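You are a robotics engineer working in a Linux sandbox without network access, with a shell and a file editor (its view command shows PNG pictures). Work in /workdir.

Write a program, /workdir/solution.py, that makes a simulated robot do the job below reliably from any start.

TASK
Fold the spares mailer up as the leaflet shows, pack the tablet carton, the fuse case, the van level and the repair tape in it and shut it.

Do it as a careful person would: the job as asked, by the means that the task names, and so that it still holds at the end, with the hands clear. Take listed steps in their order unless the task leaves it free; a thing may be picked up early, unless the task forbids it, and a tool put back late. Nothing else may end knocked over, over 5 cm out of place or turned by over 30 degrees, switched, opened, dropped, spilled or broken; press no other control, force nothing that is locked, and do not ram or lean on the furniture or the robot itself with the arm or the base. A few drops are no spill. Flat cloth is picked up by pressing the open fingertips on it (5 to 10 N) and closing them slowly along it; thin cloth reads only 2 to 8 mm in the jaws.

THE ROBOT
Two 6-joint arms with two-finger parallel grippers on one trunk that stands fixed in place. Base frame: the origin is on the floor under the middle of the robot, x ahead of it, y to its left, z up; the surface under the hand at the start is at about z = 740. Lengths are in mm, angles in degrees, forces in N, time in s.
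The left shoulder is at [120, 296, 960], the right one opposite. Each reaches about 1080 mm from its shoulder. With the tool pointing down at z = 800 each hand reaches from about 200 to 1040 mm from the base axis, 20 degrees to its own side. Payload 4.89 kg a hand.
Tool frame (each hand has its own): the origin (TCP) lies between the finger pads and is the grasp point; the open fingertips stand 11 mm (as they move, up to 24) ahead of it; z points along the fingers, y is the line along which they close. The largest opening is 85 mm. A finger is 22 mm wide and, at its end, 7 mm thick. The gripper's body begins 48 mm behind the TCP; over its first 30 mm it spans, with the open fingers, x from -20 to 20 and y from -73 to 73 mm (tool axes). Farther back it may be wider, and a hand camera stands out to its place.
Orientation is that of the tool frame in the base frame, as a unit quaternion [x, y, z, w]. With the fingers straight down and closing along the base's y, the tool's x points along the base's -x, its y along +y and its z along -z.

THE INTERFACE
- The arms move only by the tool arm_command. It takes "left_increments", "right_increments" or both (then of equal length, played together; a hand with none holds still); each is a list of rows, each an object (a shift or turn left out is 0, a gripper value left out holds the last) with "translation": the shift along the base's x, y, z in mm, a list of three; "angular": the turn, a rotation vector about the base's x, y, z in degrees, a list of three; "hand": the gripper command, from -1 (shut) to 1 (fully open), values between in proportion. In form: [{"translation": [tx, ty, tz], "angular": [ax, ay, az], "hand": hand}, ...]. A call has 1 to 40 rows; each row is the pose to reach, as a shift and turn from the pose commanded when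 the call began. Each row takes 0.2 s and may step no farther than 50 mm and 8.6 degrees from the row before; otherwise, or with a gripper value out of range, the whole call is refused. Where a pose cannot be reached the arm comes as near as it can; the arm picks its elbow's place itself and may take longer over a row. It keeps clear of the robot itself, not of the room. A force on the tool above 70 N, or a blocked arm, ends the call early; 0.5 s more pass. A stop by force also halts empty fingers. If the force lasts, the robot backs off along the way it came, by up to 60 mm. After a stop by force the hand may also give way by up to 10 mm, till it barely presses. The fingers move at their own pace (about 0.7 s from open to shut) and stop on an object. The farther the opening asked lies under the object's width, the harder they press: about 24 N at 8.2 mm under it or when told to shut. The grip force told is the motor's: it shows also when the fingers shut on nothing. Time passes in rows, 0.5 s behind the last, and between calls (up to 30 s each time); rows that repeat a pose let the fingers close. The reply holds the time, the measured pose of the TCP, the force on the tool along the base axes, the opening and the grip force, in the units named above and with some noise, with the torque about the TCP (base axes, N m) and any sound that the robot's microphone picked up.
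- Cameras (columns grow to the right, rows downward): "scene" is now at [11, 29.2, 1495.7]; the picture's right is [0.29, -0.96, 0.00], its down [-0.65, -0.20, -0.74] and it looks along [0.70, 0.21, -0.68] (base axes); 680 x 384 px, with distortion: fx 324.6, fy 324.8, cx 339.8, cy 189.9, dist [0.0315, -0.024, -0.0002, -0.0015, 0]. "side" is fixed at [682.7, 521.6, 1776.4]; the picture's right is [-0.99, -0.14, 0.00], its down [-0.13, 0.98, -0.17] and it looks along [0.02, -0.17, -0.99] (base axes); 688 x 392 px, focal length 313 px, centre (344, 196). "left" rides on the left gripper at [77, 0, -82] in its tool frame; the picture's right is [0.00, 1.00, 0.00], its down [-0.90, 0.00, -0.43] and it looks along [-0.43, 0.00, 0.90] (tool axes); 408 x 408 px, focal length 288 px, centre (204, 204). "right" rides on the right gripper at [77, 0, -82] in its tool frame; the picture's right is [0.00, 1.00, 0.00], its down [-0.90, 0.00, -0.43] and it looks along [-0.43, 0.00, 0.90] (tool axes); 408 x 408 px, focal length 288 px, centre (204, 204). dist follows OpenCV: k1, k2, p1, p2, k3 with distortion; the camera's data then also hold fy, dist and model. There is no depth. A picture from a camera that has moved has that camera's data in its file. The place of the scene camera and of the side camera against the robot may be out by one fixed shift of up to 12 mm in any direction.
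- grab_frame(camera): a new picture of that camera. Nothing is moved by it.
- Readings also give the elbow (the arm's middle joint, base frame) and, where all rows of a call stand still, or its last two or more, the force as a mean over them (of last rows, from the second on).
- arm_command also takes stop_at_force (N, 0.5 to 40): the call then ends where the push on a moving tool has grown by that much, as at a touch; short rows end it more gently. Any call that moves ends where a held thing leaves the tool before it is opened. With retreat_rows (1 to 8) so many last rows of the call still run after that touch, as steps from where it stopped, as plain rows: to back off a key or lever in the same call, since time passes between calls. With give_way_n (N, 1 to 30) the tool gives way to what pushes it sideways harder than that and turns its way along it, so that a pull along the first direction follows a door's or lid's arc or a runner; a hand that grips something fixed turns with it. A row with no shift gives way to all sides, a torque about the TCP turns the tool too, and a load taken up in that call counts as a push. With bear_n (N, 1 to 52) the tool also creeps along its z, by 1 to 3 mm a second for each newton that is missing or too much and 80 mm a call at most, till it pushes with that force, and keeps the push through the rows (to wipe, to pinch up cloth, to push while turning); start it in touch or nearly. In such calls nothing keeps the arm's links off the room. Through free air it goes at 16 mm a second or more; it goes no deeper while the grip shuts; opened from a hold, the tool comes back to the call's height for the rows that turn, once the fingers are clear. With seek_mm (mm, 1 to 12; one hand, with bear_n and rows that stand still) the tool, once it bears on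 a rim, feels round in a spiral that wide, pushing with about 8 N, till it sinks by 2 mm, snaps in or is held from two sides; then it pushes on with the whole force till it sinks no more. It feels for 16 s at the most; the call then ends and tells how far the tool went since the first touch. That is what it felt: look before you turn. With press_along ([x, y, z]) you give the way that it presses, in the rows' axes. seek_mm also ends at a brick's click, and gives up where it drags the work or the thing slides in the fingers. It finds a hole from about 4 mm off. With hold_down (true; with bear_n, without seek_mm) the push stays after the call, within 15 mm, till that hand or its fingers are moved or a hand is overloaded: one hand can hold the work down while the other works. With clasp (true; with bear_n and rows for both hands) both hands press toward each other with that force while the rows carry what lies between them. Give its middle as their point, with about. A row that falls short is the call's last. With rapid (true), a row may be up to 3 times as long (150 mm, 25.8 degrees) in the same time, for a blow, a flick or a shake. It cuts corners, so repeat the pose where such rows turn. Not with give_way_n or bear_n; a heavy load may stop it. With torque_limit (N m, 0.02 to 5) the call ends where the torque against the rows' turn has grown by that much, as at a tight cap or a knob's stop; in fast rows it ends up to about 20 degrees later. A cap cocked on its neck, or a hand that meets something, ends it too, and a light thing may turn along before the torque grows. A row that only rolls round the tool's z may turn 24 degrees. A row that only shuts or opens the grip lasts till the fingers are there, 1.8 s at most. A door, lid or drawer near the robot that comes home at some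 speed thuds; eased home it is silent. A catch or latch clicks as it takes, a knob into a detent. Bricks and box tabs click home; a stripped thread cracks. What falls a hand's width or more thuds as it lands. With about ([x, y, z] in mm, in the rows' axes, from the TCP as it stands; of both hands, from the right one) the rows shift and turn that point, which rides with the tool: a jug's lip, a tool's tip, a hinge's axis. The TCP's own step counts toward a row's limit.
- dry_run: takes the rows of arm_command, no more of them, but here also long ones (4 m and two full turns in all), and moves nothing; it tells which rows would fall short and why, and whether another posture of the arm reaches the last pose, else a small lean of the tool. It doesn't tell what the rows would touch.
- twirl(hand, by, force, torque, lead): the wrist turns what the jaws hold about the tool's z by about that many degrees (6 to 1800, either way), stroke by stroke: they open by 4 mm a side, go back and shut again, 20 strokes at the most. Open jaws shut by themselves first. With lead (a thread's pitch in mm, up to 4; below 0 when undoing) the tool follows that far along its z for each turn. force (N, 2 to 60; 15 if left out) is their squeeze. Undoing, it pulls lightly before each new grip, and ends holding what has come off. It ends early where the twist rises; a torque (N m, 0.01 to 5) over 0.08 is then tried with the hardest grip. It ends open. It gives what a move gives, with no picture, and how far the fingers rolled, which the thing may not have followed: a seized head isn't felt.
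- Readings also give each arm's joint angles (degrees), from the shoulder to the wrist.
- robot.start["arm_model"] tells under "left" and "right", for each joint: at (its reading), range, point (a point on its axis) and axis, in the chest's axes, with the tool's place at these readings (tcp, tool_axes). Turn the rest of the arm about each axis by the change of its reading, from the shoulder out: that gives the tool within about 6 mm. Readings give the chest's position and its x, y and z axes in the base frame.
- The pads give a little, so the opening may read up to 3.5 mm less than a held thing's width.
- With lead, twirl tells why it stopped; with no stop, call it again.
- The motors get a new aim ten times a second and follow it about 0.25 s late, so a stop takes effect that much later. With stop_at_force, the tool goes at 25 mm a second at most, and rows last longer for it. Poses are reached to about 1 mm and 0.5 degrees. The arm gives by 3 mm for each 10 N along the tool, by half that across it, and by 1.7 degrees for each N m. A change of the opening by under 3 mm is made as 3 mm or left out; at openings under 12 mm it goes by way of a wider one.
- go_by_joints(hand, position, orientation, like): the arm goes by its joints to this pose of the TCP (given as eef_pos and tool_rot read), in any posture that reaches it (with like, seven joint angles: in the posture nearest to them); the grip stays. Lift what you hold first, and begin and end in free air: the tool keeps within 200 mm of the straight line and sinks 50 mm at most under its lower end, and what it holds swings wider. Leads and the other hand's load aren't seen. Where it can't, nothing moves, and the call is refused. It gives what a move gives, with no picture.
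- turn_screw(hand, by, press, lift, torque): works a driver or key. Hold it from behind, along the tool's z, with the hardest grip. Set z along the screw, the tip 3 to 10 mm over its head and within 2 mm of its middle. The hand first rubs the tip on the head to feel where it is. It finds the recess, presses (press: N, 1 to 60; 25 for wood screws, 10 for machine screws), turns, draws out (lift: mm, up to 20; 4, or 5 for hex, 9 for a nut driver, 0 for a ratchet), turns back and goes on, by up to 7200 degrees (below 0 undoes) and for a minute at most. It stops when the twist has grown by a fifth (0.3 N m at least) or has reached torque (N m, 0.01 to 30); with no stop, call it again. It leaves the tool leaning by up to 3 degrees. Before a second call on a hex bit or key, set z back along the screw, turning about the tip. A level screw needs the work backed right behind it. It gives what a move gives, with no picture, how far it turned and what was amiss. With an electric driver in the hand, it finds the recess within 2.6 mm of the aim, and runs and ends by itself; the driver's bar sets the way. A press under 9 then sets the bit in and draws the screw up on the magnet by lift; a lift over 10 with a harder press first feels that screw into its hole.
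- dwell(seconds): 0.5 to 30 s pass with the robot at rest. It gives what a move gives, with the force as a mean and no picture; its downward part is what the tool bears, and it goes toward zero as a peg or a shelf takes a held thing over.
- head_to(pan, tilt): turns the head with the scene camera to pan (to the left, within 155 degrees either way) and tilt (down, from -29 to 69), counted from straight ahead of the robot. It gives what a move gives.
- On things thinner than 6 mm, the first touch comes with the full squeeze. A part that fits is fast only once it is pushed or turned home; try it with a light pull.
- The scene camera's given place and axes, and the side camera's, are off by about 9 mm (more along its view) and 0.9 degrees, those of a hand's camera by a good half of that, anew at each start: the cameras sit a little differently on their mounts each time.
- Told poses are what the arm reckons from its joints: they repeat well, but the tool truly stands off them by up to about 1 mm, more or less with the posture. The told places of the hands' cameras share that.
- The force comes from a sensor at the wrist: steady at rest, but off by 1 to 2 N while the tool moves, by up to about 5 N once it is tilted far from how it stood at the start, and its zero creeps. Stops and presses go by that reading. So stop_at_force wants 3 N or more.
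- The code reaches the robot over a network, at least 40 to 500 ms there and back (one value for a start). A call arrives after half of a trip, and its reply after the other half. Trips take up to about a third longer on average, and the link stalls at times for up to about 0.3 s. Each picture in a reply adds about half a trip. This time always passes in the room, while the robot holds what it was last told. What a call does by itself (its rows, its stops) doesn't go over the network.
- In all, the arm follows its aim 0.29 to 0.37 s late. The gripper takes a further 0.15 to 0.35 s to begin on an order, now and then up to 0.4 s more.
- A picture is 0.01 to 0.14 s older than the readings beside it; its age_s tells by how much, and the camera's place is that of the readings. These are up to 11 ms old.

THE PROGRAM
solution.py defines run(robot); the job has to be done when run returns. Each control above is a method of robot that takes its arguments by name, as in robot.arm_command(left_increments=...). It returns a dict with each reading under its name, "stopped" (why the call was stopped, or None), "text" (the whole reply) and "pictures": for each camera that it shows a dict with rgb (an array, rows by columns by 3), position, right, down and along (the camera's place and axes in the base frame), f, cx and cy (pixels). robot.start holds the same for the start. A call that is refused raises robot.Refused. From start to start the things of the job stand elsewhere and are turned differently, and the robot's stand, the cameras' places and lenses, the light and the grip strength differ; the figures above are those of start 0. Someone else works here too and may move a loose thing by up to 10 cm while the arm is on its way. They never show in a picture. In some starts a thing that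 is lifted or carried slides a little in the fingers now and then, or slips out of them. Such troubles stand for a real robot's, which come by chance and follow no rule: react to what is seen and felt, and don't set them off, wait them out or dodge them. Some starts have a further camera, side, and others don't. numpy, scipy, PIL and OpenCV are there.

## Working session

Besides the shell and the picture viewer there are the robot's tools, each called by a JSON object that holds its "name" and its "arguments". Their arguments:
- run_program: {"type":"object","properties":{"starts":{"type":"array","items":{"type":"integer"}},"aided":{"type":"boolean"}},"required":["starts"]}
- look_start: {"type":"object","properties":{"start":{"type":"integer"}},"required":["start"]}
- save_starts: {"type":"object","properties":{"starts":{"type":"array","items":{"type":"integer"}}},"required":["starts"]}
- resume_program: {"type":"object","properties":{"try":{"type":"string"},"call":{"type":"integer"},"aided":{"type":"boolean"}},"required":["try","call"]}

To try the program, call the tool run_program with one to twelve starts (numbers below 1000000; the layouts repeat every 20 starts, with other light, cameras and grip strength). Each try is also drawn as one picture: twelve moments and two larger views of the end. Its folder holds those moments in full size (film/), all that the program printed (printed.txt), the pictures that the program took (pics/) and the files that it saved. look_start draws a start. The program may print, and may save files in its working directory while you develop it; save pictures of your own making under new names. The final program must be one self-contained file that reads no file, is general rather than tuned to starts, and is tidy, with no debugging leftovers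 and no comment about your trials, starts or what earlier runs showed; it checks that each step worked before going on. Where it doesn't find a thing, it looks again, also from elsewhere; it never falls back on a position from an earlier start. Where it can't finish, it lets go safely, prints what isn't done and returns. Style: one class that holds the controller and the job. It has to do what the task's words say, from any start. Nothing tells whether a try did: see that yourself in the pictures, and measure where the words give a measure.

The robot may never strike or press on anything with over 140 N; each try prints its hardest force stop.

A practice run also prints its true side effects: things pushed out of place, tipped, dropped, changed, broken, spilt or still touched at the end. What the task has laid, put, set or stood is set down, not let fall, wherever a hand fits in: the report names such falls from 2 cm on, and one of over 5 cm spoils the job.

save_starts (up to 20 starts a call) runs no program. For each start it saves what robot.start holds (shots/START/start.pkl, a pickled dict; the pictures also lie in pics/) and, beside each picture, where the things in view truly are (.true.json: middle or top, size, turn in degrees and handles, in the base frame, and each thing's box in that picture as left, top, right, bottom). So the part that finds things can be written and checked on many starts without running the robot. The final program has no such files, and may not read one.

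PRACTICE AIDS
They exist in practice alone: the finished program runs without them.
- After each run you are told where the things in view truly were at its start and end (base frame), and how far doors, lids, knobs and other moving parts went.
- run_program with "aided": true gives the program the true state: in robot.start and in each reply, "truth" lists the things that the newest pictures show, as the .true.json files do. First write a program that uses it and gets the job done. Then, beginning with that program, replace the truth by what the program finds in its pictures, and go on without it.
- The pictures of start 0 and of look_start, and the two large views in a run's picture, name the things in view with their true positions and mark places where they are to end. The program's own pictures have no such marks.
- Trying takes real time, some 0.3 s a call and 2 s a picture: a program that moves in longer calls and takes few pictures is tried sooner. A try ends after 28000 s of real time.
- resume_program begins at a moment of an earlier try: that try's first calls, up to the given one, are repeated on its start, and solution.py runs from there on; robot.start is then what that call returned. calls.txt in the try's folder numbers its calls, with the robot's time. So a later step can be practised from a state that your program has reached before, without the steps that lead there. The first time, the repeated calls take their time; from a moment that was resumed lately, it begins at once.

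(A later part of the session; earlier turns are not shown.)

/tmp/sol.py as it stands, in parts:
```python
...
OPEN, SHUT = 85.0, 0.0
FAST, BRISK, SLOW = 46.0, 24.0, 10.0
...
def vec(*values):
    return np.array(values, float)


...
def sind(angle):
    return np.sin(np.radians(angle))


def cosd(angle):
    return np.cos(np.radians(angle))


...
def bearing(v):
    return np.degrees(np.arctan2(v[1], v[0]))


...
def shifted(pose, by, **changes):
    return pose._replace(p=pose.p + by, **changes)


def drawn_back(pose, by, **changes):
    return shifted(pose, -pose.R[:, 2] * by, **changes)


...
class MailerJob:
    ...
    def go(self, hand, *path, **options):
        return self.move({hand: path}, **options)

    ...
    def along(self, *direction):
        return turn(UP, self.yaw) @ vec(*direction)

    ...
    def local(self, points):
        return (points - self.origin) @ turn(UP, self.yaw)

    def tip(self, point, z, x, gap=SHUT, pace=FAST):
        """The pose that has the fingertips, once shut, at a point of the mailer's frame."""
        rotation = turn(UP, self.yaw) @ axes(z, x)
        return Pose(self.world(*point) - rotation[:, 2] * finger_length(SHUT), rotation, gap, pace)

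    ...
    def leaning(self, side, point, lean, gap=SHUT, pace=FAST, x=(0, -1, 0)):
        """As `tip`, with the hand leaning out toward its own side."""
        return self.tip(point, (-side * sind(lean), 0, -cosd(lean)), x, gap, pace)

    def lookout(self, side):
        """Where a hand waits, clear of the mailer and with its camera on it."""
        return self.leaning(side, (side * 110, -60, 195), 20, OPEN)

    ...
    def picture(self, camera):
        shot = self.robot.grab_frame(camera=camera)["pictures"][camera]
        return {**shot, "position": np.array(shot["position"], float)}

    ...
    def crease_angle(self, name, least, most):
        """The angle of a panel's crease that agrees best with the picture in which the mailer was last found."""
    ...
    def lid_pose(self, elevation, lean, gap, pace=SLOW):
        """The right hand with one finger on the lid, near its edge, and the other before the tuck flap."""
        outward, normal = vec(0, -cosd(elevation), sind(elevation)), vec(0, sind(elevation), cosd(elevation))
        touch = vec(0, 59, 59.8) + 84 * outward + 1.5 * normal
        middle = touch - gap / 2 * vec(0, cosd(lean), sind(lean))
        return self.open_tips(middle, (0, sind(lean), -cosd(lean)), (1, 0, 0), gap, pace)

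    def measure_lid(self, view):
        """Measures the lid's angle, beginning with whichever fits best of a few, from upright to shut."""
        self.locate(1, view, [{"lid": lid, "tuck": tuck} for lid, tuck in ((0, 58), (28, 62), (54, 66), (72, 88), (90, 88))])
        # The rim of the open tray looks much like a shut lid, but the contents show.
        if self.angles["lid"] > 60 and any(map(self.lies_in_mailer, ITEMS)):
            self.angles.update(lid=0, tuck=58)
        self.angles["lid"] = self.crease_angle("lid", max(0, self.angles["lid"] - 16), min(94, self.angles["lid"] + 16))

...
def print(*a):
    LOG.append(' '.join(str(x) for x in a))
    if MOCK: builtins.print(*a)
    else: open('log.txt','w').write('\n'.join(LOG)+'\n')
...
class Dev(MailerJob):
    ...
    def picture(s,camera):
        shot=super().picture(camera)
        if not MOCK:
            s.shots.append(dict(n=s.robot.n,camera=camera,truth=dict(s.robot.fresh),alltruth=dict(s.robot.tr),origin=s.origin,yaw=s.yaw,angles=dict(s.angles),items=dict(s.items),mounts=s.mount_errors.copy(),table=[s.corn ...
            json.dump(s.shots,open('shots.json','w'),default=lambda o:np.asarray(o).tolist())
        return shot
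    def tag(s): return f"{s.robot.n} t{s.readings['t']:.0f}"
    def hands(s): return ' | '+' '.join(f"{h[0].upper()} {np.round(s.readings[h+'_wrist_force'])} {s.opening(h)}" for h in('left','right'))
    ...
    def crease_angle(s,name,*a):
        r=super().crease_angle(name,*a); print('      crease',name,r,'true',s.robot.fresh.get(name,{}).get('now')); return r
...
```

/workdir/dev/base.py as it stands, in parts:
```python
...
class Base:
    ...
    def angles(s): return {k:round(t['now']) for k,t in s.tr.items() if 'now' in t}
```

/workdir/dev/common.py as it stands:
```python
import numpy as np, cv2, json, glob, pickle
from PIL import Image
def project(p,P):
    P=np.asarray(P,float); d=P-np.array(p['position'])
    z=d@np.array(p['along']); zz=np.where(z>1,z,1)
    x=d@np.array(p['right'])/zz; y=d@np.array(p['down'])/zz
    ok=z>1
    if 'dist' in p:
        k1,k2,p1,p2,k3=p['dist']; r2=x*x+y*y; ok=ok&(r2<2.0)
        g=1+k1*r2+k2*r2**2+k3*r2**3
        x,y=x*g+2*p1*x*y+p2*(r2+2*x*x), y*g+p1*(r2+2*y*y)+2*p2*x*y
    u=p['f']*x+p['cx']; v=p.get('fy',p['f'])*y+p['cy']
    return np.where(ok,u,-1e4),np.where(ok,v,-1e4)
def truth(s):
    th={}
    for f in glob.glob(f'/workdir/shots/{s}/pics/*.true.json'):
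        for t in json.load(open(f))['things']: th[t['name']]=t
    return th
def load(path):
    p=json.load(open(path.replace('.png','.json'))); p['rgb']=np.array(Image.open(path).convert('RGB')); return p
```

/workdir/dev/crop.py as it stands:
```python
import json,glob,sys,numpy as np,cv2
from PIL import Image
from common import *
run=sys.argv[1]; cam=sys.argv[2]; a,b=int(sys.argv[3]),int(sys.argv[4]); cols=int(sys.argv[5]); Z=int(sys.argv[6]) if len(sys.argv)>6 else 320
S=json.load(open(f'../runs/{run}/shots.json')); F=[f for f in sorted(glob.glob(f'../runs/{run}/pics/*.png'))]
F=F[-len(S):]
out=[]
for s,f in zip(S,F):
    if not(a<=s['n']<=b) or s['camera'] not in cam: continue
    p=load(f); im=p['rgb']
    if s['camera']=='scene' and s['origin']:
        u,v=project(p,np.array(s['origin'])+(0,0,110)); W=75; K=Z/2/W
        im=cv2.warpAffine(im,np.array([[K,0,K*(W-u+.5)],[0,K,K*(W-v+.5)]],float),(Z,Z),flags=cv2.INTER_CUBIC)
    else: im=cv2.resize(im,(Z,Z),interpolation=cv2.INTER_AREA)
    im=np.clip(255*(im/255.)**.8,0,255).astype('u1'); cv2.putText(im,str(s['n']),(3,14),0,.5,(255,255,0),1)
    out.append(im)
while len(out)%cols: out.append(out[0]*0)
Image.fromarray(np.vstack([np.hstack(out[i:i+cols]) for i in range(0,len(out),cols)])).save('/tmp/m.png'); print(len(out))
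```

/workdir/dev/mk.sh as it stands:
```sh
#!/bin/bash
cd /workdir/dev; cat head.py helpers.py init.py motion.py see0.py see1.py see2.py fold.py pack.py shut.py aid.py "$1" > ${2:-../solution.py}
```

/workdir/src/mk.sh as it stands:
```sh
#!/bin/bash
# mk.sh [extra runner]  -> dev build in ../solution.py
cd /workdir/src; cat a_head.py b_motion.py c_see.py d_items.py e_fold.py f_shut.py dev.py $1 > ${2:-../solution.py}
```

View /tmp/m1.png

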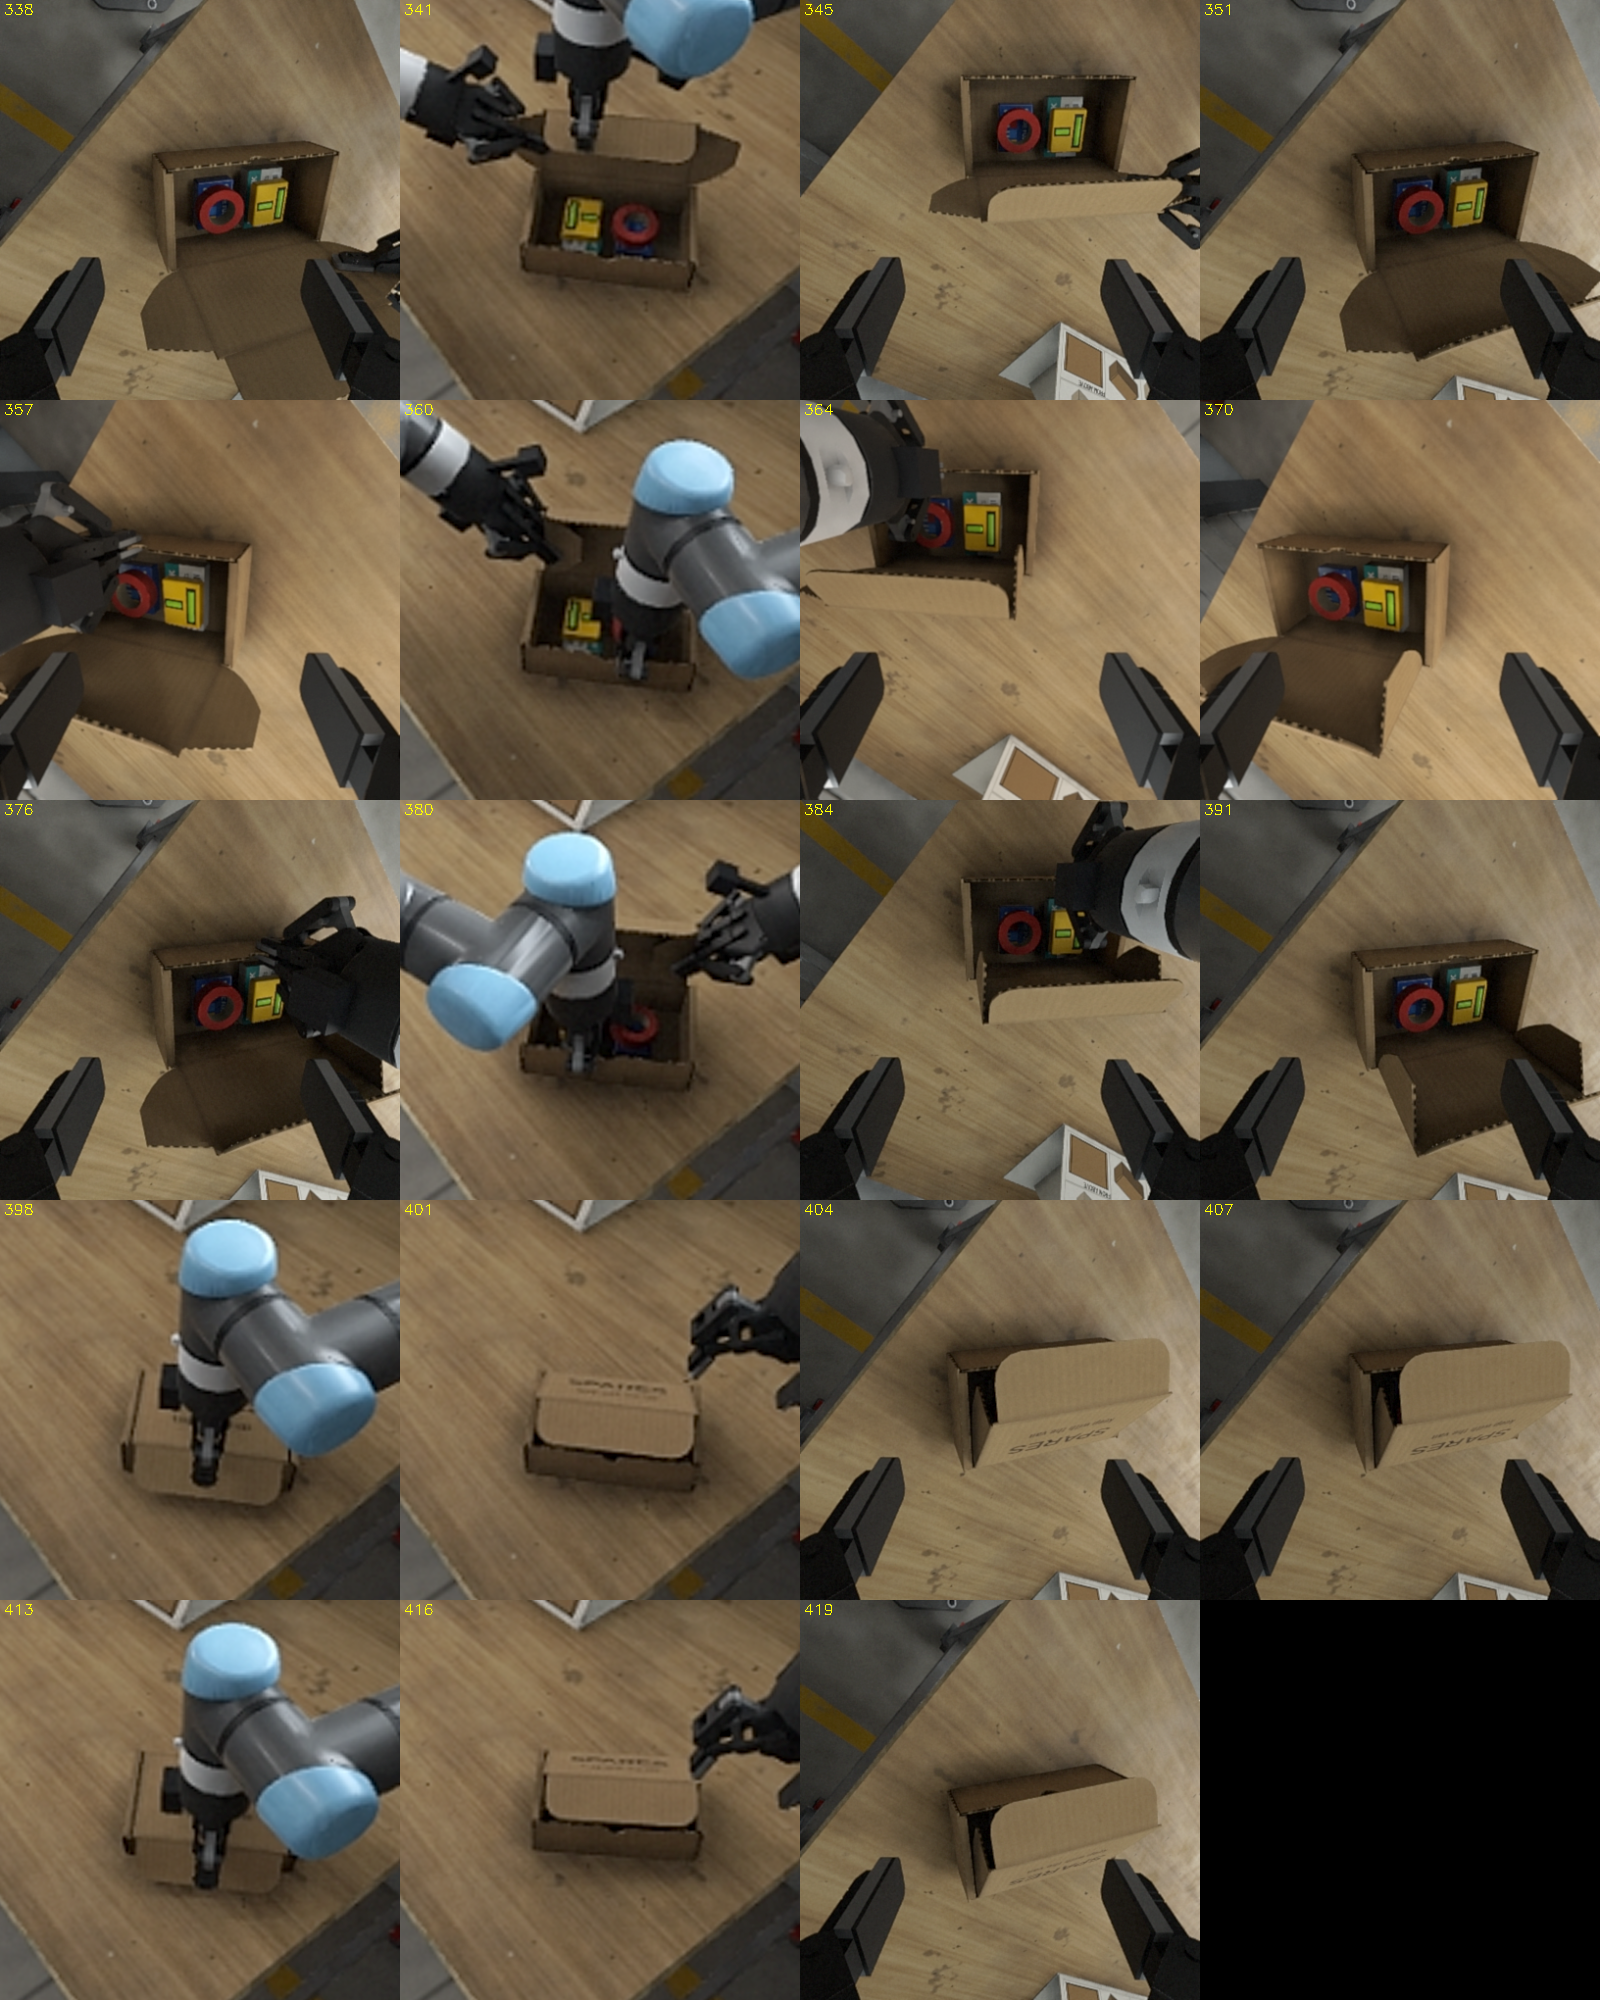

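```bash
cd /workdir/dev; cat mkres.py; cat > /tmp/c1.py <<'E'
self=j
start=90
def look(tag):
    j.picture('scene'); j.picture('left')
    t=j.robot.tr
    print(j.tag(),tag,{k:round(t[k]['now'],1) for k in('lid','tuck','back','front')},t['spares mailer']['tilt'],j.local(vec(*t['spares mailer']['centre'])),j.hands(),j.readings['right_grasp_force'])
j.go('left', j.tip((-260,0,110),(1,0,-0.45),(0,0,1),OPEN))
j.angles["lid"]=90.0
self.go("right", self.leaning(1, (120, 40, 260), 20, x=(1, 0, 0)))
wide = shifted(self.lid_pose(start + 2, 60 - start, 66.0, BRISK), self.along(0, 10 * sind(start), 10 * cosd(start) - 3))
self.go("right", *[drawn_back(wide, 70, pace=FAST)] * 3, wide, wide); look('wide')
E=np.linspace(start,22,17)
for a,b in((0,3),(3,7),(7,11),(11,14),(14,17)):
    self.go("right",*[self.lid_pose(e, 62 - e, 34.0) for e in E[a:b]]); look(E[b-1])
for lean, gap in ((30, 40.0), (20, 50.0), (10, 60.0), (0, 66.0)):
    self.go("right",self.lid_pose(21, lean, gap)); look(lean)
for e in (14,8,3):
    self.go("right",self.lid_pose(e, 0, 66.0, 5.0)); look(e)
E
python3 mkres.py 044_start147 391 /tmp/c1.py
```

```text
"""mkres.py RUN N codefile : dev build that restores the state of RUN at call N and then runs the code (j = job)"""
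import sys,json,pickle,os,numpy as np
run,n,code=sys.argv[1],int(sys.argv[2]),open(sys.argv[3]).read()
S=json.load(open(f'/workdir/runs/{run}/shots.json')); s=[x for x in S if x['n']>=n][0]
d=pickle.load(open(f'/workdir/runs/{run}/survey.pkl','rb'))
F=d['fixtures'][:-1][::4].round().tolist()+[d['fixtures'][-1].tolist()]
t=f'''
def run(robot):
    j=Dev(robot); A=np.array
    j.corner,j.edge,j.inward,j.depth,j.workplace=[A(x) for x in {s['table']}]
    j.fixtures=cKDTree(A({F})); j.origin=A({s['origin']}); j.yaw={s['yaw']}; j.angles={s['angles']}
    j.items={{k:(A(v[0]),v[1]) for k,v in {s['items']}.items()}}; j.mount_errors={{k:A(v) for k,v in {s['mounts']}.items()}}
    for h in SIDE:
        if j.opening(h)<11: j.aim[h]=j.aim[h]._replace(gap=SHUT)
'''+''.join('    '+l+'\n' for l in code.split('\n'))
open('/tmp/res.py','w').write(t); os.system('/workdir/src/mk.sh /tmp/res.py'); print(s['n'],s['caller'],s['angles'],list(s['items']))
391 ['look', 'locate', 'shut_lid', 'insist', 'shut', 'run'] {'base': 0.0, 'front': 90.0, 'back': 90.0, 'lid': 0.0, 'tuck': 58.0, 'right front ear': 90.0, 'right back ear': 90.0, 'right outer wall': 90.0, 'right wall top': 81.0, 'right inner wall': 99.0, 'right wing': 90.0, 'left front ear': 90.0, 'left back ear': 90.0, 'left outer wall': 90.0, 'left wall top': 81.0, 'left inner wall': 99.0, 'left wing': 90.0} []
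```

{"name": "resume_program", "arguments": {"try": "044_start147", "call": 391, "aided": true}}

```text
start 147: the program ran to its end; ended at 940 s after 42 calls; force stops 0; side effects: spares lid is still touched; picture: runs/045_start147/film.png
truly, at the start (base frame, mm): spares mailer middle [748.0, 360.0, 741.0], turned -116.0 degrees; tablet carton middle [1058.0, 505.0, 749.0], turned 104.0 degrees; spares mailer inside top [751.0, 358.0, 743.0], turned -116.0 degrees; fuse case middle [946.0, 470.0, 749.0], turned 47.0 degrees; van level middle [572.0, 169.0, 748.0], turned 68.0 degrees; repair tape middle [718.0, 73.0, 749.0], turned 24.0 degrees; spares mailer right inner wall middle [664.0, 187.0, 741.0], turned to 0.0 degrees (shut 90.0, open 0.0); spares mailer front wall middle [671.0, 397.0, 741.0], turned to 0.0 degrees (shut 90.0, open 0.0); spares mailer right front ear middle [620.0, 289.0, 741.0], turned to -0.0 degrees (shut 90.0, open 0.0); spares mailer right wall top middle [678.0, 216.0, 741.0], turned to 0.0 degrees (shut 90.0, open 0.0); spares mailer left front ear middle [725.0, 504.0, 741.0], turned to -0.0 degrees (shut 90.0, open 0.0); spares mailer right back ear middle [771.0, 215.0, 741.0], turned to 0.0 degrees (shut 90.0, open 0.0); spares mailer right outer wall middle [692.0, 245.0, 741.0], turned to -0.0 degrees (shut 90.0, open 0.0); spares mailer right lid wing middle [854.0, 188.0, 741.0], turned to 0.0 degrees (shut 90.0, open 0.0); spares mailer left outer wall middle [804.0, 474.0, 741.0], turned to -0.0 degrees (shut 90.0, open 0.0)
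truly, at the end (base frame, mm): spares mailer middle [518.0, 3.0, 741.0], turned -91.0 degrees; tablet carton middle [524.0, 35.0, 752.0], turned 179.0 degrees; spares mailer inside top [522.0, 3.0, 743.0], turned -91.0 degrees; fuse case middle [523.0, -29.0, 752.0], turned -1.0 degrees; van level middle [526.0, 37.0, 770.0], turned -1.0 degrees; repair tape middle [524.0, -28.0, 770.0], turned -15.0 degrees; spares mailer tuck flap middle [464.0, 4.0, 779.0], turned to 93.4 degrees (shut 90.0, open 0.0); spares mailer front wall middle [461.0, 4.0, 770.0], turned to 89.1 degrees (shut 90.0, open 0.0); spares mailer lid middle [518.0, 3.0, 802.0], turned to 86.0 degrees (shut 90.0, open 0.0); spares mailer right lid wing middle [515.0, -82.0, 781.0], turned to 94.8 degrees (shut 90.0, open 0.0); spares mailer right front ear middle [484.0, -92.0, 770.0], turned to 89.5 degrees (shut 90.0, open 0.0); spares mailer left front ear middle [487.0, 99.0, 770.0], turned to 89.5 degrees (shut 90.0, open 0.0); spares mailer left lid wing middle [517.0, 89.0, 781.0], turned to 91.7 degrees (shut 90.0, open 0.0); spares mailer right wall top middle [516.0, -92.0, 800.0], turned to 81.2 degrees (shut 90.0, open 0.0); spares mailer left wall top middle [519.0, 98.0, 800.0], turned to 82.6 degrees (shut 90.0, open 0.0); spares mailer right inner wall middle [517.0, -88.0, 772.0], turned to 98.0 degrees (shut 90.0, open 0.0)
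truly, parts that move: spares mailer right inner wall turns from 90 (shut) to 0 (open) degrees: 0 at the start, 0 to 110.4 on the way, 98 at the end; spares mailer front wall turns from 90 (shut) to 0 (open) degrees: 0 at the start, 0 to 138.9 on the way, 89.1 at the end; spares mailer right front ear turns from 90 (shut) to 0 (open) degrees: -0 at the start, -6.1 to 163.1 on the way, 89.5 at the end; spares mailer right wall top turns from 90 (shut) to 0 (open) degrees: 0 at the start, 0 to 88.1 on the way, 81.2 at the end; spares mailer left front ear turns from 90 (shut) to 0 (open) degrees: -0 at the start, -6.1 to 163.8 on the way, 89.5 at the end; spares mailer right back ear turns from 90 (shut) to 0 (open) degrees: 0 at the start, 0 to 157.5 on the way, 89.5 at the end; spares mailer right outer wall turns from 90 (shut) to 0 (open) degrees: -0 at the start, -0 to 90.3 on the way, 89.6 at the end; spares mailer right lid wing turns from 90 (shut) to 0 (open) degrees: 0 at the start, 0 to 160.7 on the way, 94.8 at the end
```

```bash
cd /workdir/dev; cat ../runs/045_start147/log.txt; python3 crop.py 045_start147 left 0 999 5 380; diff <(sed -n '/def shut_lid/,/def shut(self/p' ../runs/044_start147/solution.py) <(sed -n '/def shut_lid/,/def shut(self/p' ../src/f_shut.py)
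```

```text
5 t901 wide {'lid': 3.3, 'tuck': 79.5, 'back': 90.4, 'front': 89.8} 0 [-0.1  0.8  1. ]  | L [ 1.  1. -2.] 85.2 R [-0. -0.  2.] 66.4 1.1
   STOP 6 stopped in row 5 (right hand): the held thing left the tool; the commanded pose is now the measured one _run_code/_run_module_as_main
9 t906 81.5 {'lid': 7.4, 'tuck': 108.7, 'back': 91.0, 'front': 89.8} 0 [-0.1  2.8  1. ]  | L [ 1.  1. -2.] 85.2 R [-1. -1.  4.] 34.5 1.8
12 t910 64.5 {'lid': 23.0, 'tuck': 110.0, 'back': 91.3, 'front': 89.8} 0 [-0.1  2.8  1. ]  | L [ 1.  1. -2.] 85.2 R [1. 1. 3.] 35.2 2.3
15 t913 47.5 {'lid': 40.1, 'tuck': 110.0, 'back': 91.3, 'front': 89.8} 0 [-0.1  2.8  1. ]  | L [ 1.  1. -2.] 85.2 R [-0. -1.  2.] 35.2 3.1
18 t916 34.75 {'lid': 52.9, 'tuck': 108.8, 'back': 91.3, 'front': 89.8} 0 [-0.1  3.8  1. ]  | L [ 1.  2. -2.] 85.2 R [-1.  1.  2.] 35.2 2.6
21 t920 22.0 {'lid': 66.5, 'tuck': 104.9, 'back': 91.3, 'front': 89.8} 0 [-0.1  5.7  1. ]  | L [ 1.  1. -2.] 85.2 R [-2. -0.  1.] 35.2 3.4
24 t922 30 {'lid': 67.5, 'tuck': 103.0, 'back': 91.3, 'front': 88.9} 0 [-0.1  4.8  1. ]  | L [ 1.  1. -2.] 85.2 R [2. 0. 1.] 40.8 1.3
27 t925 20 {'lid': 67.6, 'tuck': 103.0, 'back': 91.3, 'front': 88.9} 0 [-0.1  4.8  1. ]  | L [ 1.  1. -2.] 85.2 R [ 1.  0. -0.] 50.8 0.4
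30 t928 10 {'lid': 67.6, 'tuck': 102.9, 'back': 91.3, 'front': 88.9} 0 [-0.1  3.8  1. ]  | L [ 1.  1. -2.] 85.2 R [ 0. -0.  0.] 60.1 0.2
33 t931 0 {'lid': 67.7, 'tuck': 102.9, 'back': 91.3, 'front': 88.9} 0 [-0.1  3.8  1. ]  | L [ 1.  1. -2.] 85.2 R [0. 0. 1.] 66.4 0.4
36 t934 14 {'lid': 74.6, 'tuck': 100.8, 'back': 91.3, 'front': 89.0} 0 [-0.1  3.8  1. ]  | L [ 1.  1. -2.] 85.2 R [0. 1. 1.] 66.4 0.7
39 t936 8 {'lid': 80.4, 'tuck': 97.6, 'back': 91.3, 'front': 89.0} 0 [-0.1  3.8  1. ]  | L [ 1.  1. -2.] 85.2 R [1. 0. 2.] 66.8 1.4
42 t938 3 {'lid': 86.0, 'tuck': 93.4, 'back': 91.3, 'front': 89.1} 0 [-0.1  3.8  1. ]  | L [ 1.  1. -2.] 85.2 R [0. 0. 2.] 66.4 0.5
15
```

View /tmp/m.png

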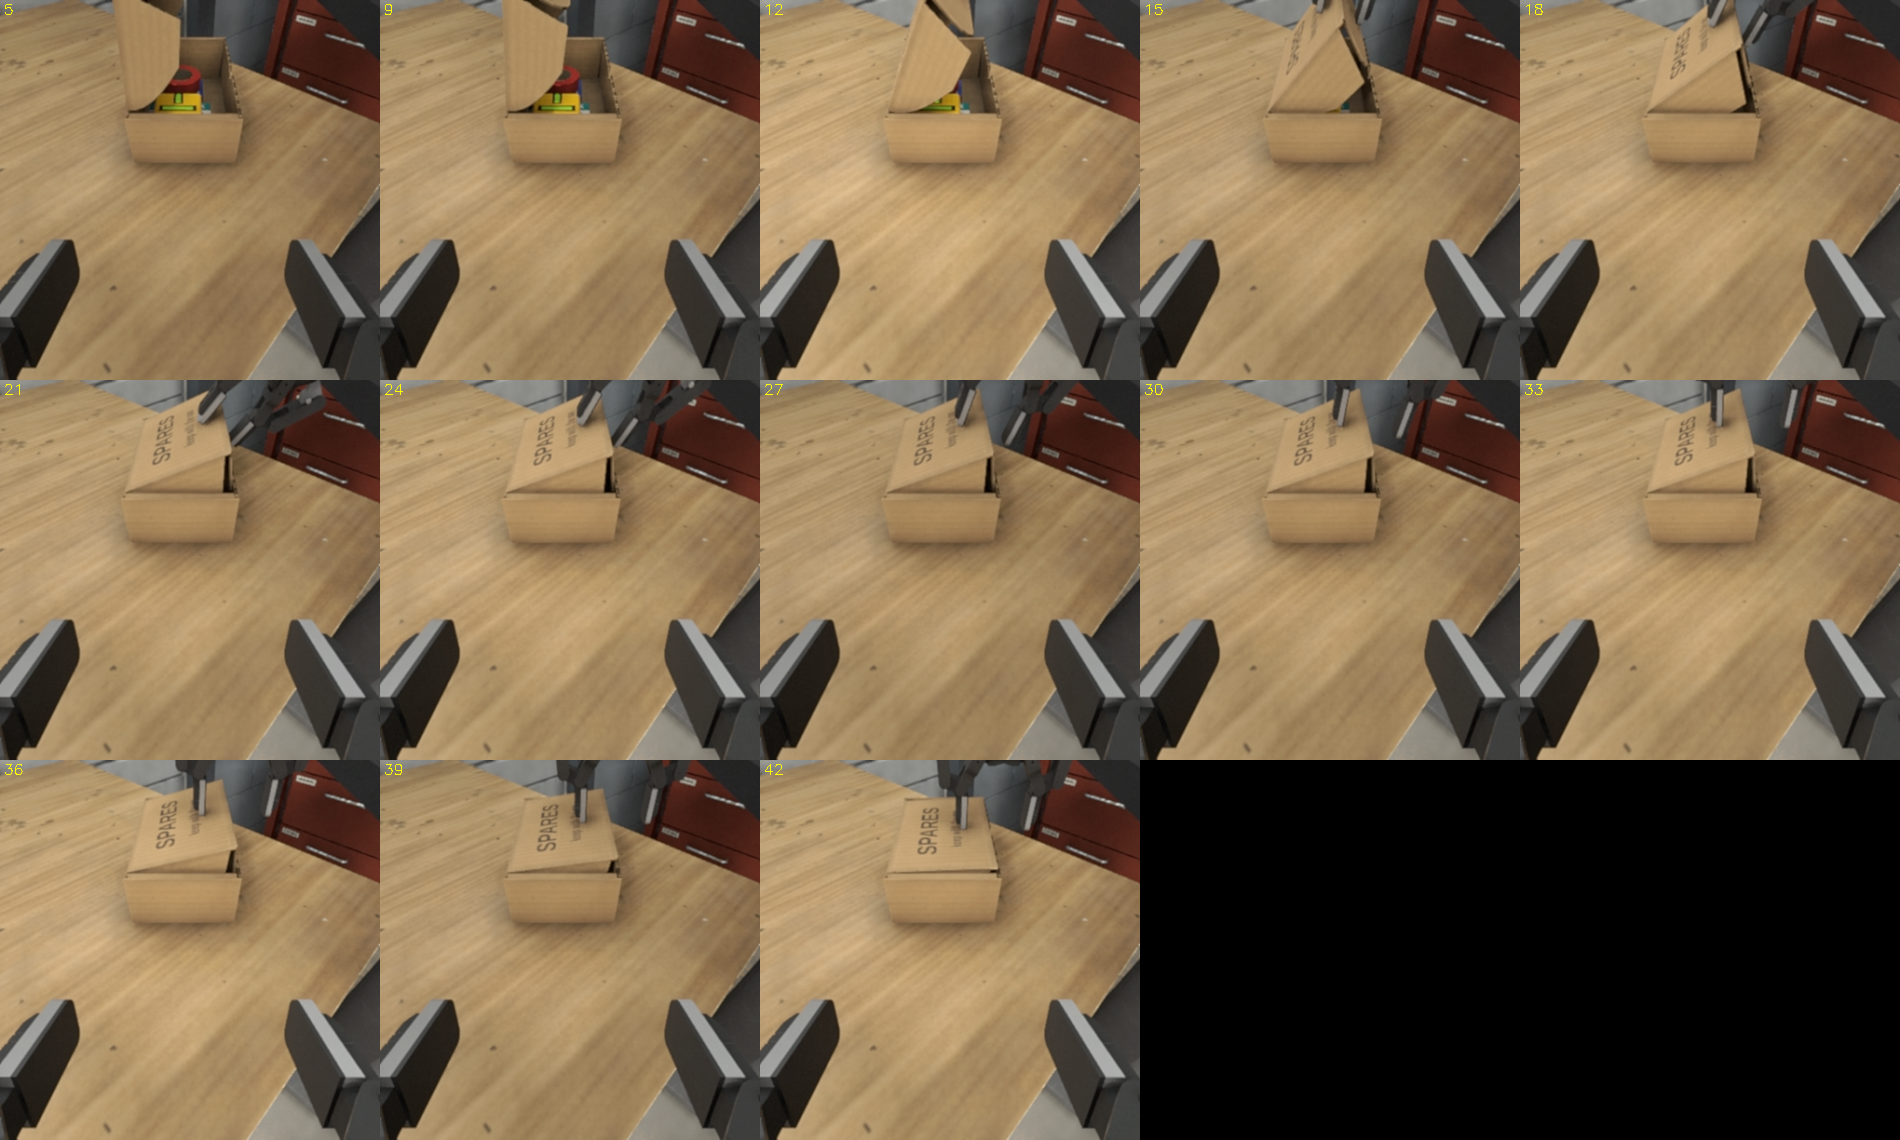

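```bash
cd /workdir/dev; cat > /tmp/c1.py <<'E'
self=j
start=90
def look(tag):
    j.picture('scene'); j.picture('left')
    t=j.robot.tr
    print(j.tag(),tag,{k:round(t[k]['now'],1) for k in('lid','tuck','back','front')},t['spares mailer']['tilt'],j.local(vec(*t['spares mailer']['centre'])),j.hands(),j.readings['right_grasp_force'])
j.go('left', j.tip((-270,0,130),(1,0,-0.1),(0,0,1),OPEN))
j.angles["lid"]=90.0
self.go("right", self.leaning(1, (120, 40, 260), 20, x=(1, 0, 0)))
wide = shifted(self.lid_pose(start + 2, 60 - start, 66.0, BRISK), self.along(0, 10 * sind(start), 10 * cosd(start) - 3))
path=[*[drawn_back(wide, 70, pace=FAST)] * 3, wide, wide,
                    *[self.lid_pose(e, 62 - e, 34.0) for e in np.linspace(start, 22, 17)],
                    *[self.lid_pose(21, lean, gap) for lean, gap in ((30, 40.0), (20, 50.0), (10, 60.0), (0, 66.0))]]
rows=self.rows('right',path); print(len(rows),[r.gap for r in rows])
self.go('right',*rows[:40]); look('40'); print(j.readings['text'])
for r in rows[40:]:
    self.go('right',r); look(r.gap)
E
python3 mkres.py 044_start147 391 /tmp/c1.py
```

```text
391 ['look', 'locate', 'shut_lid', 'insist', 'shut', 'run'] {'base': 0.0, 'front': 90.0, 'back': 90.0, 'lid': 0.0, 'tuck': 58.0, 'right front ear': 90.0, 'right back ear': 90.0, 'right outer wall': 90.0, 'right wall top': 81.0, 'right inner wall': 99.0, 'right wing': 90.0, 'left front ear': 90.0, 'left back ear': 90.0, 'left outer wall': 90.0, 'left wall top': 81.0, 'left inner wall': 99.0, 'left wing': 90.0} []
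```

{"name": "resume_program", "arguments": {"try": "044_start147", "call": 391, "aided": true}}

```text
start 147: the program ran to its end; ended at 948 s after 53 calls; force stops 0; side effects: spares lid is still touched; picture: runs/046_start147/film.png
truly, at the start (base frame, mm): spares mailer middle [748.0, 360.0, 741.0], turned -116.0 degrees; tablet carton middle [1058.0, 505.0, 749.0], turned 104.0 degrees; spares mailer inside top [751.0, 358.0, 743.0], turned -116.0 degrees; fuse case middle [946.0, 470.0, 749.0], turned 47.0 degrees; van level middle [572.0, 169.0, 748.0], turned 68.0 degrees; repair tape middle [718.0, 73.0, 749.0], turned 24.0 degrees; spares mailer right inner wall middle [664.0, 187.0, 741.0], turned to 0.0 degrees (shut 90.0, open 0.0); spares mailer front wall middle [671.0, 397.0, 741.0], turned to 0.0 degrees (shut 90.0, open 0.0); spares mailer right front ear middle [620.0, 289.0, 741.0], turned to -0.0 degrees (shut 90.0, open 0.0); spares mailer right wall top middle [678.0, 216.0, 741.0], turned to 0.0 degrees (shut 90.0, open 0.0); spares mailer left front ear middle [725.0, 504.0, 741.0], turned to -0.0 degrees (shut 90.0, open 0.0); spares mailer right back ear middle [771.0, 215.0, 741.0], turned to 0.0 degrees (shut 90.0, open 0.0); spares mailer right outer wall middle [692.0, 245.0, 741.0], turned to -0.0 degrees (shut 90.0, open 0.0); spares mailer right lid wing middle [854.0, 188.0, 741.0], turned to 0.0 degrees (shut 90.0, open 0.0); spares mailer left outer wall middle [804.0, 474.0, 741.0], turned to -0.0 degrees (shut 90.0, open 0.0)
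truly, at the end (base frame, mm): spares mailer middle [516.0, 3.0, 741.0], turned -91.0 degrees; tablet carton middle [522.0, 35.0, 752.0], turned 179.0 degrees; spares mailer inside top [520.0, 3.0, 743.0], turned -91.0 degrees; fuse case middle [522.0, -29.0, 752.0], turned -1.0 degrees; van level middle [524.0, 37.0, 770.0], turned -1.0 degrees; repair tape middle [522.0, -29.0, 770.0], turned -15.0 degrees; spares mailer tuck flap middle [466.0, 3.0, 816.0], turned to 102.7 degrees (shut 90.0, open 0.0); spares mailer lid middle [520.0, 3.0, 820.0], turned to 66.6 degrees (shut 90.0, open 0.0); spares mailer front wall middle [459.0, 3.0, 770.0], turned to 88.5 degrees (shut 90.0, open 0.0); spares mailer right lid wing middle [511.0, -82.0, 801.0], turned to 94.8 degrees (shut 90.0, open 0.0); spares mailer left lid wing middle [513.0, 89.0, 801.0], turned to 91.7 degrees (shut 90.0, open 0.0); spares mailer left wall top middle [517.0, 98.0, 800.0], turned to 82.6 degrees (shut 90.0, open 0.0); spares mailer right wall top middle [515.0, -92.0, 800.0], turned to 81.2 degrees (shut 90.0, open 0.0); spares mailer left front ear middle [485.0, 98.0, 770.0], turned to 89.5 degrees (shut 90.0, open 0.0); spares mailer right front ear middle [483.0, -92.0, 770.0], turned to 89.5 degrees (shut 90.0, open 0.0); spares mailer right inner wall middle [515.0, -89.0, 772.0], turned to 98.0 degrees (shut 90.0, open 0.0)
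truly, parts that move: spares mailer right inner wall turns from 90 (shut) to 0 (open) degrees: 0 at the start, 0 to 98 on the way, 98 at the end; spares mailer front wall turns from 90 (shut) to 0 (open) degrees: 0 at the start, 0 to 89.8 on the way, 88.5 at the end; spares mailer right front ear turns from 90 (shut) to 0 (open) degrees: -0 at the start, -0 to 89.5 on the way, 89.5 at the end; spares mailer right wall top turns from 90 (shut) to 0 (open) degrees: 0 at the start, 0 to 81.2 on the way, 81.2 at the end; spares mailer left front ear turns from 90 (shut) to 0 (open) degrees: -0 at the start, -0 to 89.5 on the way, 89.5 at the end; spares mailer right back ear turns from 90 (shut) to 0 (open) degrees: 0 at the start, 0 to 0 on the way, 0 at the end; spares mailer right outer wall turns from 90 (shut) to 0 (open) degrees: -0 at the start, -0 to 89.6 on the way, 89.6 at the end; spares mailer right lid wing turns from 90 (shut) to 0 (open) degrees: 0 at the start, 0 to 94.9 on the way, 94.8 at the end
```

```bash
cd /workdir/dev; cat $(ls -d ../runs/* | tail -1)/log.txt; python3 crop.py 046_start147 left 0 999 6 300
```

```text
56 [66.0, 66.0, 66.0, 66.0, 66.0, 66.0, 66.0, 66.0, 66.0, 66.0, 66.0, 34.0, 34.0, 34.0, 34.0, 34.0, 34.0, 34.0, 34.0, 34.0, 34.0, 34.0, 34.0, 34.0, 34.0, 34.0, 34.0, 34.0, 34.0, 34.0, 34.0, 34.0, 34.0, 34.0, 34.0, 34.0, 34.0, 34.0, 34.0, 34.0, 34.0, 34.0, 34.0, 34.0, 40.0, 40.0, 40.0, 50.0, 50.0, 50.0, 60.0, 60.0, 60.0, 66.0, 66.0, 66.0]
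5 t907 40 {'lid': 57.0, 'tuck': 108.0, 'back': 91.3, 'front': 89.8} 0 [0.9 2.8 1. ]  | L [ 2.  2. -2.] 85.2 R [-1.  0.  2.] 35.6 2.9
t: 907.1
left_eef_pos: [518.1, 297.3, 872.2]
left_tool_rot: [-0.522, 0.528, -0.47, -0.477]
left_wrist_force: [1.8, 1.6, -1.8]
left_moment: [-0.26, 0.04, -0.32]
left_grip_width: 85.2
left_grasp_force: 0.2
left_joint angles: [-30.7, 31.4, 0.0, 115.2, 67.8, 31.8, 9.6]
left_elbow: [254.1, 527.1, 1323.0]
right_eef_pos: [474.6, 2.7, 854.9]
right_tool_rot: [-0.675, 0.686, -0.194, 0.191]
right_wrist_force: [-1.3, 0.5, 2.1]
right_moment: [0.05, -0.03, 0.05]
right_grip_width: 35.6
right_grasp_force: 2.9
right_joint angles: [40.7, 25.6, 0.0, 120.1, 170.5, 110.3, -52.9]
right_elbow: [194.8, -295.0, 1343.1]
right joints allow a turn about the tool's z of: [220.0, -120.0]
chest position: [-0.2, -0.2, 960.0]
chest axes: [[1.0, 0.0, 0.0001], [0.0, 1.0, 0.0], [-0.0001, 0.0, 1.0]]
head pan, tilt: [8.0, 47.1]
8 t909 34.0 {'lid': 59.3, 'tuck': 106.8, 'back': 91.3, 'front': 89.8} 0 [-0.1  3.8  1. ]  | L [ 2.  2. -2.] 85.2 R [-1. -1.  1.] 35.2 3.0
11 t912 34.0 {'lid': 61.5, 'tuck': 106.3, 'back': 91.3, 'front': 89.8} 0 [-0.1  3.8  1. ]  | L [ 2.  2. -2.] 85.2 R [-1.  1.  1.] 35.6 2.9
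14 t914 34.0 {'lid': 63.9, 'tuck': 104.9, 'back': 91.3, 'front': 89.8} 0 [-0.1  4.8  1. ]  | L [ 2.  2. -2.] 85.2 R [-1. -0.  1.] 35.2 3.0
17 t916 34.0 {'lid': 66.1, 'tuck': 104.1, 'back': 91.3, 'front': 89.8} 0 [-0.1  4.8  1. ]  | L [ 2.  2. -2.] 85.2 R [-1.  0.  1.] 35.2 2.9
20 t919 40.0 {'lid': 64.6, 'tuck': 103.1, 'back': 91.3, 'front': 88.7} 0 [-0.1  4.8  1. ]  | L [ 2.  2. -2.] 85.2 R [ 2. -0.  2.] 40.8 1.6
23 t922 40.0 {'lid': 65.7, 'tuck': 102.9, 'back': 91.3, 'front': 88.6} 0 [-0.1  4.8  1. ]  | L [ 2.  2. -2.] 85.2 R [1. 0. 1.] 40.8 1.3
26 t924 40.0 {'lid': 66.6, 'tuck': 102.8, 'back': 91.3, 'front': 88.6} 0 [-0.1  3.8  1. ]  | L [ 2.  2. -2.] 85.2 R [1. 0. 2.] 40.8 1.4
29 t927 50.0 {'lid': 66.5, 'tuck': 102.8, 'back': 91.3, 'front': 88.5} 0 [-0.1  3.8  1. ]  | L [ 2.  2. -2.] 85.2 R [-0. -0. -1.] 49.7 0.0
32 t929 50.0 {'lid': 66.4, 'tuck': 102.7, 'back': 91.3, 'front': 88.5} 0 [-0.1  3.8  1. ]  | L [ 2.  1. -2.] 85.2 R [-0. -0. -1.] 49.7 0.2
35 t931 50.0 {'lid': 66.6, 'tuck': 102.7, 'back': 91.3, 'front': 88.5} 0 [-0.1  3.8  1. ]  | L [ 2.  2. -2.] 85.2 R [ 1. -1.  1.] 50.4 1.3
38 t934 60.0 {'lid': 66.5, 'tuck': 102.8, 'back': 91.3, 'front': 88.5} 0 [-0.1  3.8  1. ]  | L [ 1.  2. -2.] 85.2 R [ 0.  0. -1.] 60.5 0.1
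41 t936 60.0 {'lid': 66.4, 'tuck': 102.7, 'back': 91.2, 'front': 88.5} 0 [-0.1  3.8  1. ]  | L [ 2.  2. -2.] 85.2 R [ 0. -0. -1.] 60.5 0.0
44 t939 60.0 {'lid': 66.6, 'tuck': 102.7, 'back': 91.3, 'front': 88.5} 0 [-0.1  2.8  1. ]  | L [ 2.  2. -2.] 85.2 R [2. 0. 1.] 60.8 1.6
47 t942 66.0 {'lid': 66.6, 'tuck': 102.7, 'back': 91.2, 'front': 88.5} 0 [-0.1  2.8  1. ]  | L [ 2.  1. -2.] 85.2 R [-0. -0. -1.] 66.0 0.2
50 t944 66.0 {'lid': 66.6, 'tuck': 102.7, 'back': 91.2, 'front': 88.5} 0 [-0.1  2.8  1. ]  | L [ 2.  2. -2.] 85.2 R [-0. -0.  0.] 66.0 0.5
53 t946 66.0 {'lid': 66.6, 'tuck': 102.7, 'back': 91.2, 'front': 88.5} 0 [-0.1  1.8  1. ]  | L [ 2.  2. -2.] 85.2 R [ 2. -0.  0.] 66.4 1.3
18
```

```bash
cd /workdir/dev; cat > /tmp/c1.py <<'E'
self=j
def look(tag):
    j.picture('scene'); j.picture('left')
    t=j.robot.tr
    print(j.tag(),tag,{k:round(t[k]['now'],1) for k in('lid','tuck','back','front')},t['spares mailer']['tilt'],j.local(vec(*t['spares mailer']['centre'])),j.hands(),j.readings['right_grasp_force'])
j.go('left', j.tip((-270,0,130),(1,0,-0.1),(0,0,1),OPEN))
j.angles["lid"]=90.0
j.measure_lid(j.lookout(1))
tuck=j.crease_angle('tuck',20,100)
start=90-j.angles['lid']
def nip(e,tuck,d,pace=SLOW):
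    span=vec(25.4+d*cosd(tuck)+1.5*sind(tuck),1.5+d*sind(tuck)-1.5*cosd(tuck))
    return j.lid_pose(e,bearing(span)-e,np.linalg.norm(span),pace)
self.go("right", self.leaning(1, (120, 40, 260), 20, x=(1, 0, 0)))
first=nip(start+4,tuck,48,BRISK)
self.go('right',*[drawn_back(first,70,pace=FAST)]*3,first); look('first')
T=np.linspace(tuck,108,16)
for k in range(0,16,4):
    self.go('right',*[nip(start+1,t,np.interp(t,(75,108),(48,31))) for t in T[k:k+4]]); look(T[k+3])
self.go("right",*[self.lid_pose(e, 62 - e, 34.0) for e in np.arange(start,27,-3)]); look(27)
self.go("right",*[self.lid_pose(e, l, 34.0) for e,l in np.linspace((27,35),(16,30),5)]); look(16)
self.go("right",*[self.lid_pose(15, l, g) for l,g in np.linspace((30,34),(0,66),9)]); look('open')
self.go("right", *[self.lid_pose(e, 0, 66.0, 5.0) for e in (8, 3)]); look(3)
E
python3 mkres.py 044_start147 404 /tmp/c1.py
```

```text
404 ['look', 'locate', 'measure_lid', 'shut_lid', 'insist', 'shut'] {'base': 0.0, 'front': 90.0, 'back': 90.0, 'lid': 90.0, 'tuck': 58.0, 'right front ear': 90.0, 'right back ear': 90.0, 'right outer wall': 90.0, 'right wall top': 81.0, 'right inner wall': 99.0, 'right wing': 90.0, 'left front ear': 90.0, 'left back ear': 90.0, 'left outer wall': 90.0, 'left wall top': 81.0, 'left inner wall': 99.0, 'left wing': 90.0} []
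```

{"name": "resume_program", "arguments": {"try": "044_start147", "call": 404, "aided": true}}

```text
start 147: the program ran to its end; ended at 970 s after 32 calls; force stops 0; side effects: spares lid is still touched; picture: runs/047_start147/film.png
truly, at the start (base frame, mm): spares mailer middle [748.0, 360.0, 741.0], turned -116.0 degrees; tablet carton middle [1058.0, 505.0, 749.0], turned 104.0 degrees; spares mailer inside top [751.0, 358.0, 743.0], turned -116.0 degrees; fuse case middle [946.0, 470.0, 749.0], turned 47.0 degrees; van level middle [572.0, 169.0, 748.0], turned 68.0 degrees; repair tape middle [718.0, 73.0, 749.0], turned 24.0 degrees; spares mailer right inner wall middle [664.0, 187.0, 741.0], turned to 0.0 degrees (shut 90.0, open 0.0); spares mailer front wall middle [671.0, 397.0, 741.0], turned to 0.0 degrees (shut 90.0, open 0.0); spares mailer right front ear middle [620.0, 289.0, 741.0], turned to -0.0 degrees (shut 90.0, open 0.0); spares mailer right wall top middle [678.0, 216.0, 741.0], turned to 0.0 degrees (shut 90.0, open 0.0); spares mailer left front ear middle [725.0, 504.0, 741.0], turned to -0.0 degrees (shut 90.0, open 0.0); spares mailer right back ear middle [771.0, 215.0, 741.0], turned to 0.0 degrees (shut 90.0, open 0.0); spares mailer right outer wall middle [692.0, 245.0, 741.0], turned to -0.0 degrees (shut 90.0, open 0.0); spares mailer right lid wing middle [854.0, 188.0, 741.0], turned to 0.0 degrees (shut 90.0, open 0.0); spares mailer left outer wall middle [804.0, 474.0, 741.0], turned to -0.0 degrees (shut 90.0, open 0.0)
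truly, at the end (base frame, mm): spares mailer middle [538.0, -1.0, 741.0], turned -91.0 degrees; tablet carton middle [544.0, 32.0, 752.0], turned 179.0 degrees; spares mailer inside top [542.0, -1.0, 743.0], turned -91.0 degrees; fuse case middle [543.0, -33.0, 752.0], turned -2.0 degrees; van level middle [546.0, 34.0, 770.0], turned -1.0 degrees; repair tape middle [543.0, -33.0, 770.0], turned -15.0 degrees; spares mailer tuck flap middle [467.0, 0.0, 785.0], turned to 53.9 degrees (shut 90.0, open 0.0); spares mailer front wall middle [481.0, 0.0, 770.0], turned to 90.8 degrees (shut 90.0, open 0.0); spares mailer lid middle [538.0, -1.0, 802.0], turned to 85.6 degrees (shut 90.0, open 0.0); spares mailer right front ear middle [505.0, -95.0, 769.0], turned to 89.5 degrees (shut 90.0, open 0.0); spares mailer left lid wing middle [537.0, 86.0, 781.0], turned to 91.6 degrees (shut 90.0, open 0.0); spares mailer right lid wing middle [534.0, -86.0, 781.0], turned to 94.6 degrees (shut 90.0, open 0.0); spares mailer left wall top middle [539.0, 94.0, 800.0], turned to 82.6 degrees (shut 90.0, open 0.0); spares mailer right wall top middle [536.0, -96.0, 800.0], turned to 81.2 degrees (shut 90.0, open 0.0); spares mailer left inner wall middle [539.0, 91.0, 772.0], turned to 96.6 degrees (shut 90.0, open 0.0); spares mailer right inner wall middle [536.0, -92.0, 772.0], turned to 98.0 degrees (shut 90.0, open 0.0)
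truly, parts that move: spares mailer right inner wall turns from 90 (shut) to 0 (open) degrees: 0 at the start, 0 to 98 on the way, 98 at the end; spares mailer front wall turns from 90 (shut) to 0 (open) degrees: 0 at the start, 0 to 91.3 on the way, 90.8 at the end; spares mailer right front ear turns from 90 (shut) to 0 (open) degrees: -0 at the start, -0 to 89.5 on the way, 89.5 at the end; spares mailer right wall top turns from 90 (shut) to 0 (open) degrees: 0 at the start, 0 to 81.2 on the way, 81.2 at the end; spares mailer left front ear turns from 90 (shut) to 0 (open) degrees: -0 at the start, -0 to -0 on the way, -0 at the end; spares mailer right back ear turns from 90 (shut) to 0 (open) degrees: 0 at the start, 0 to 0 on the way, 0 at the end; spares mailer right outer wall turns from 90 (shut) to 0 (open) degrees: -0 at the start, -0 to 89.6 on the way, 89.6 at the end; spares mailer right lid wing turns from 90 (shut) to 0 (open) degrees: 0 at the start, 0 to 94.9 on the way, 94.6 at the end
```

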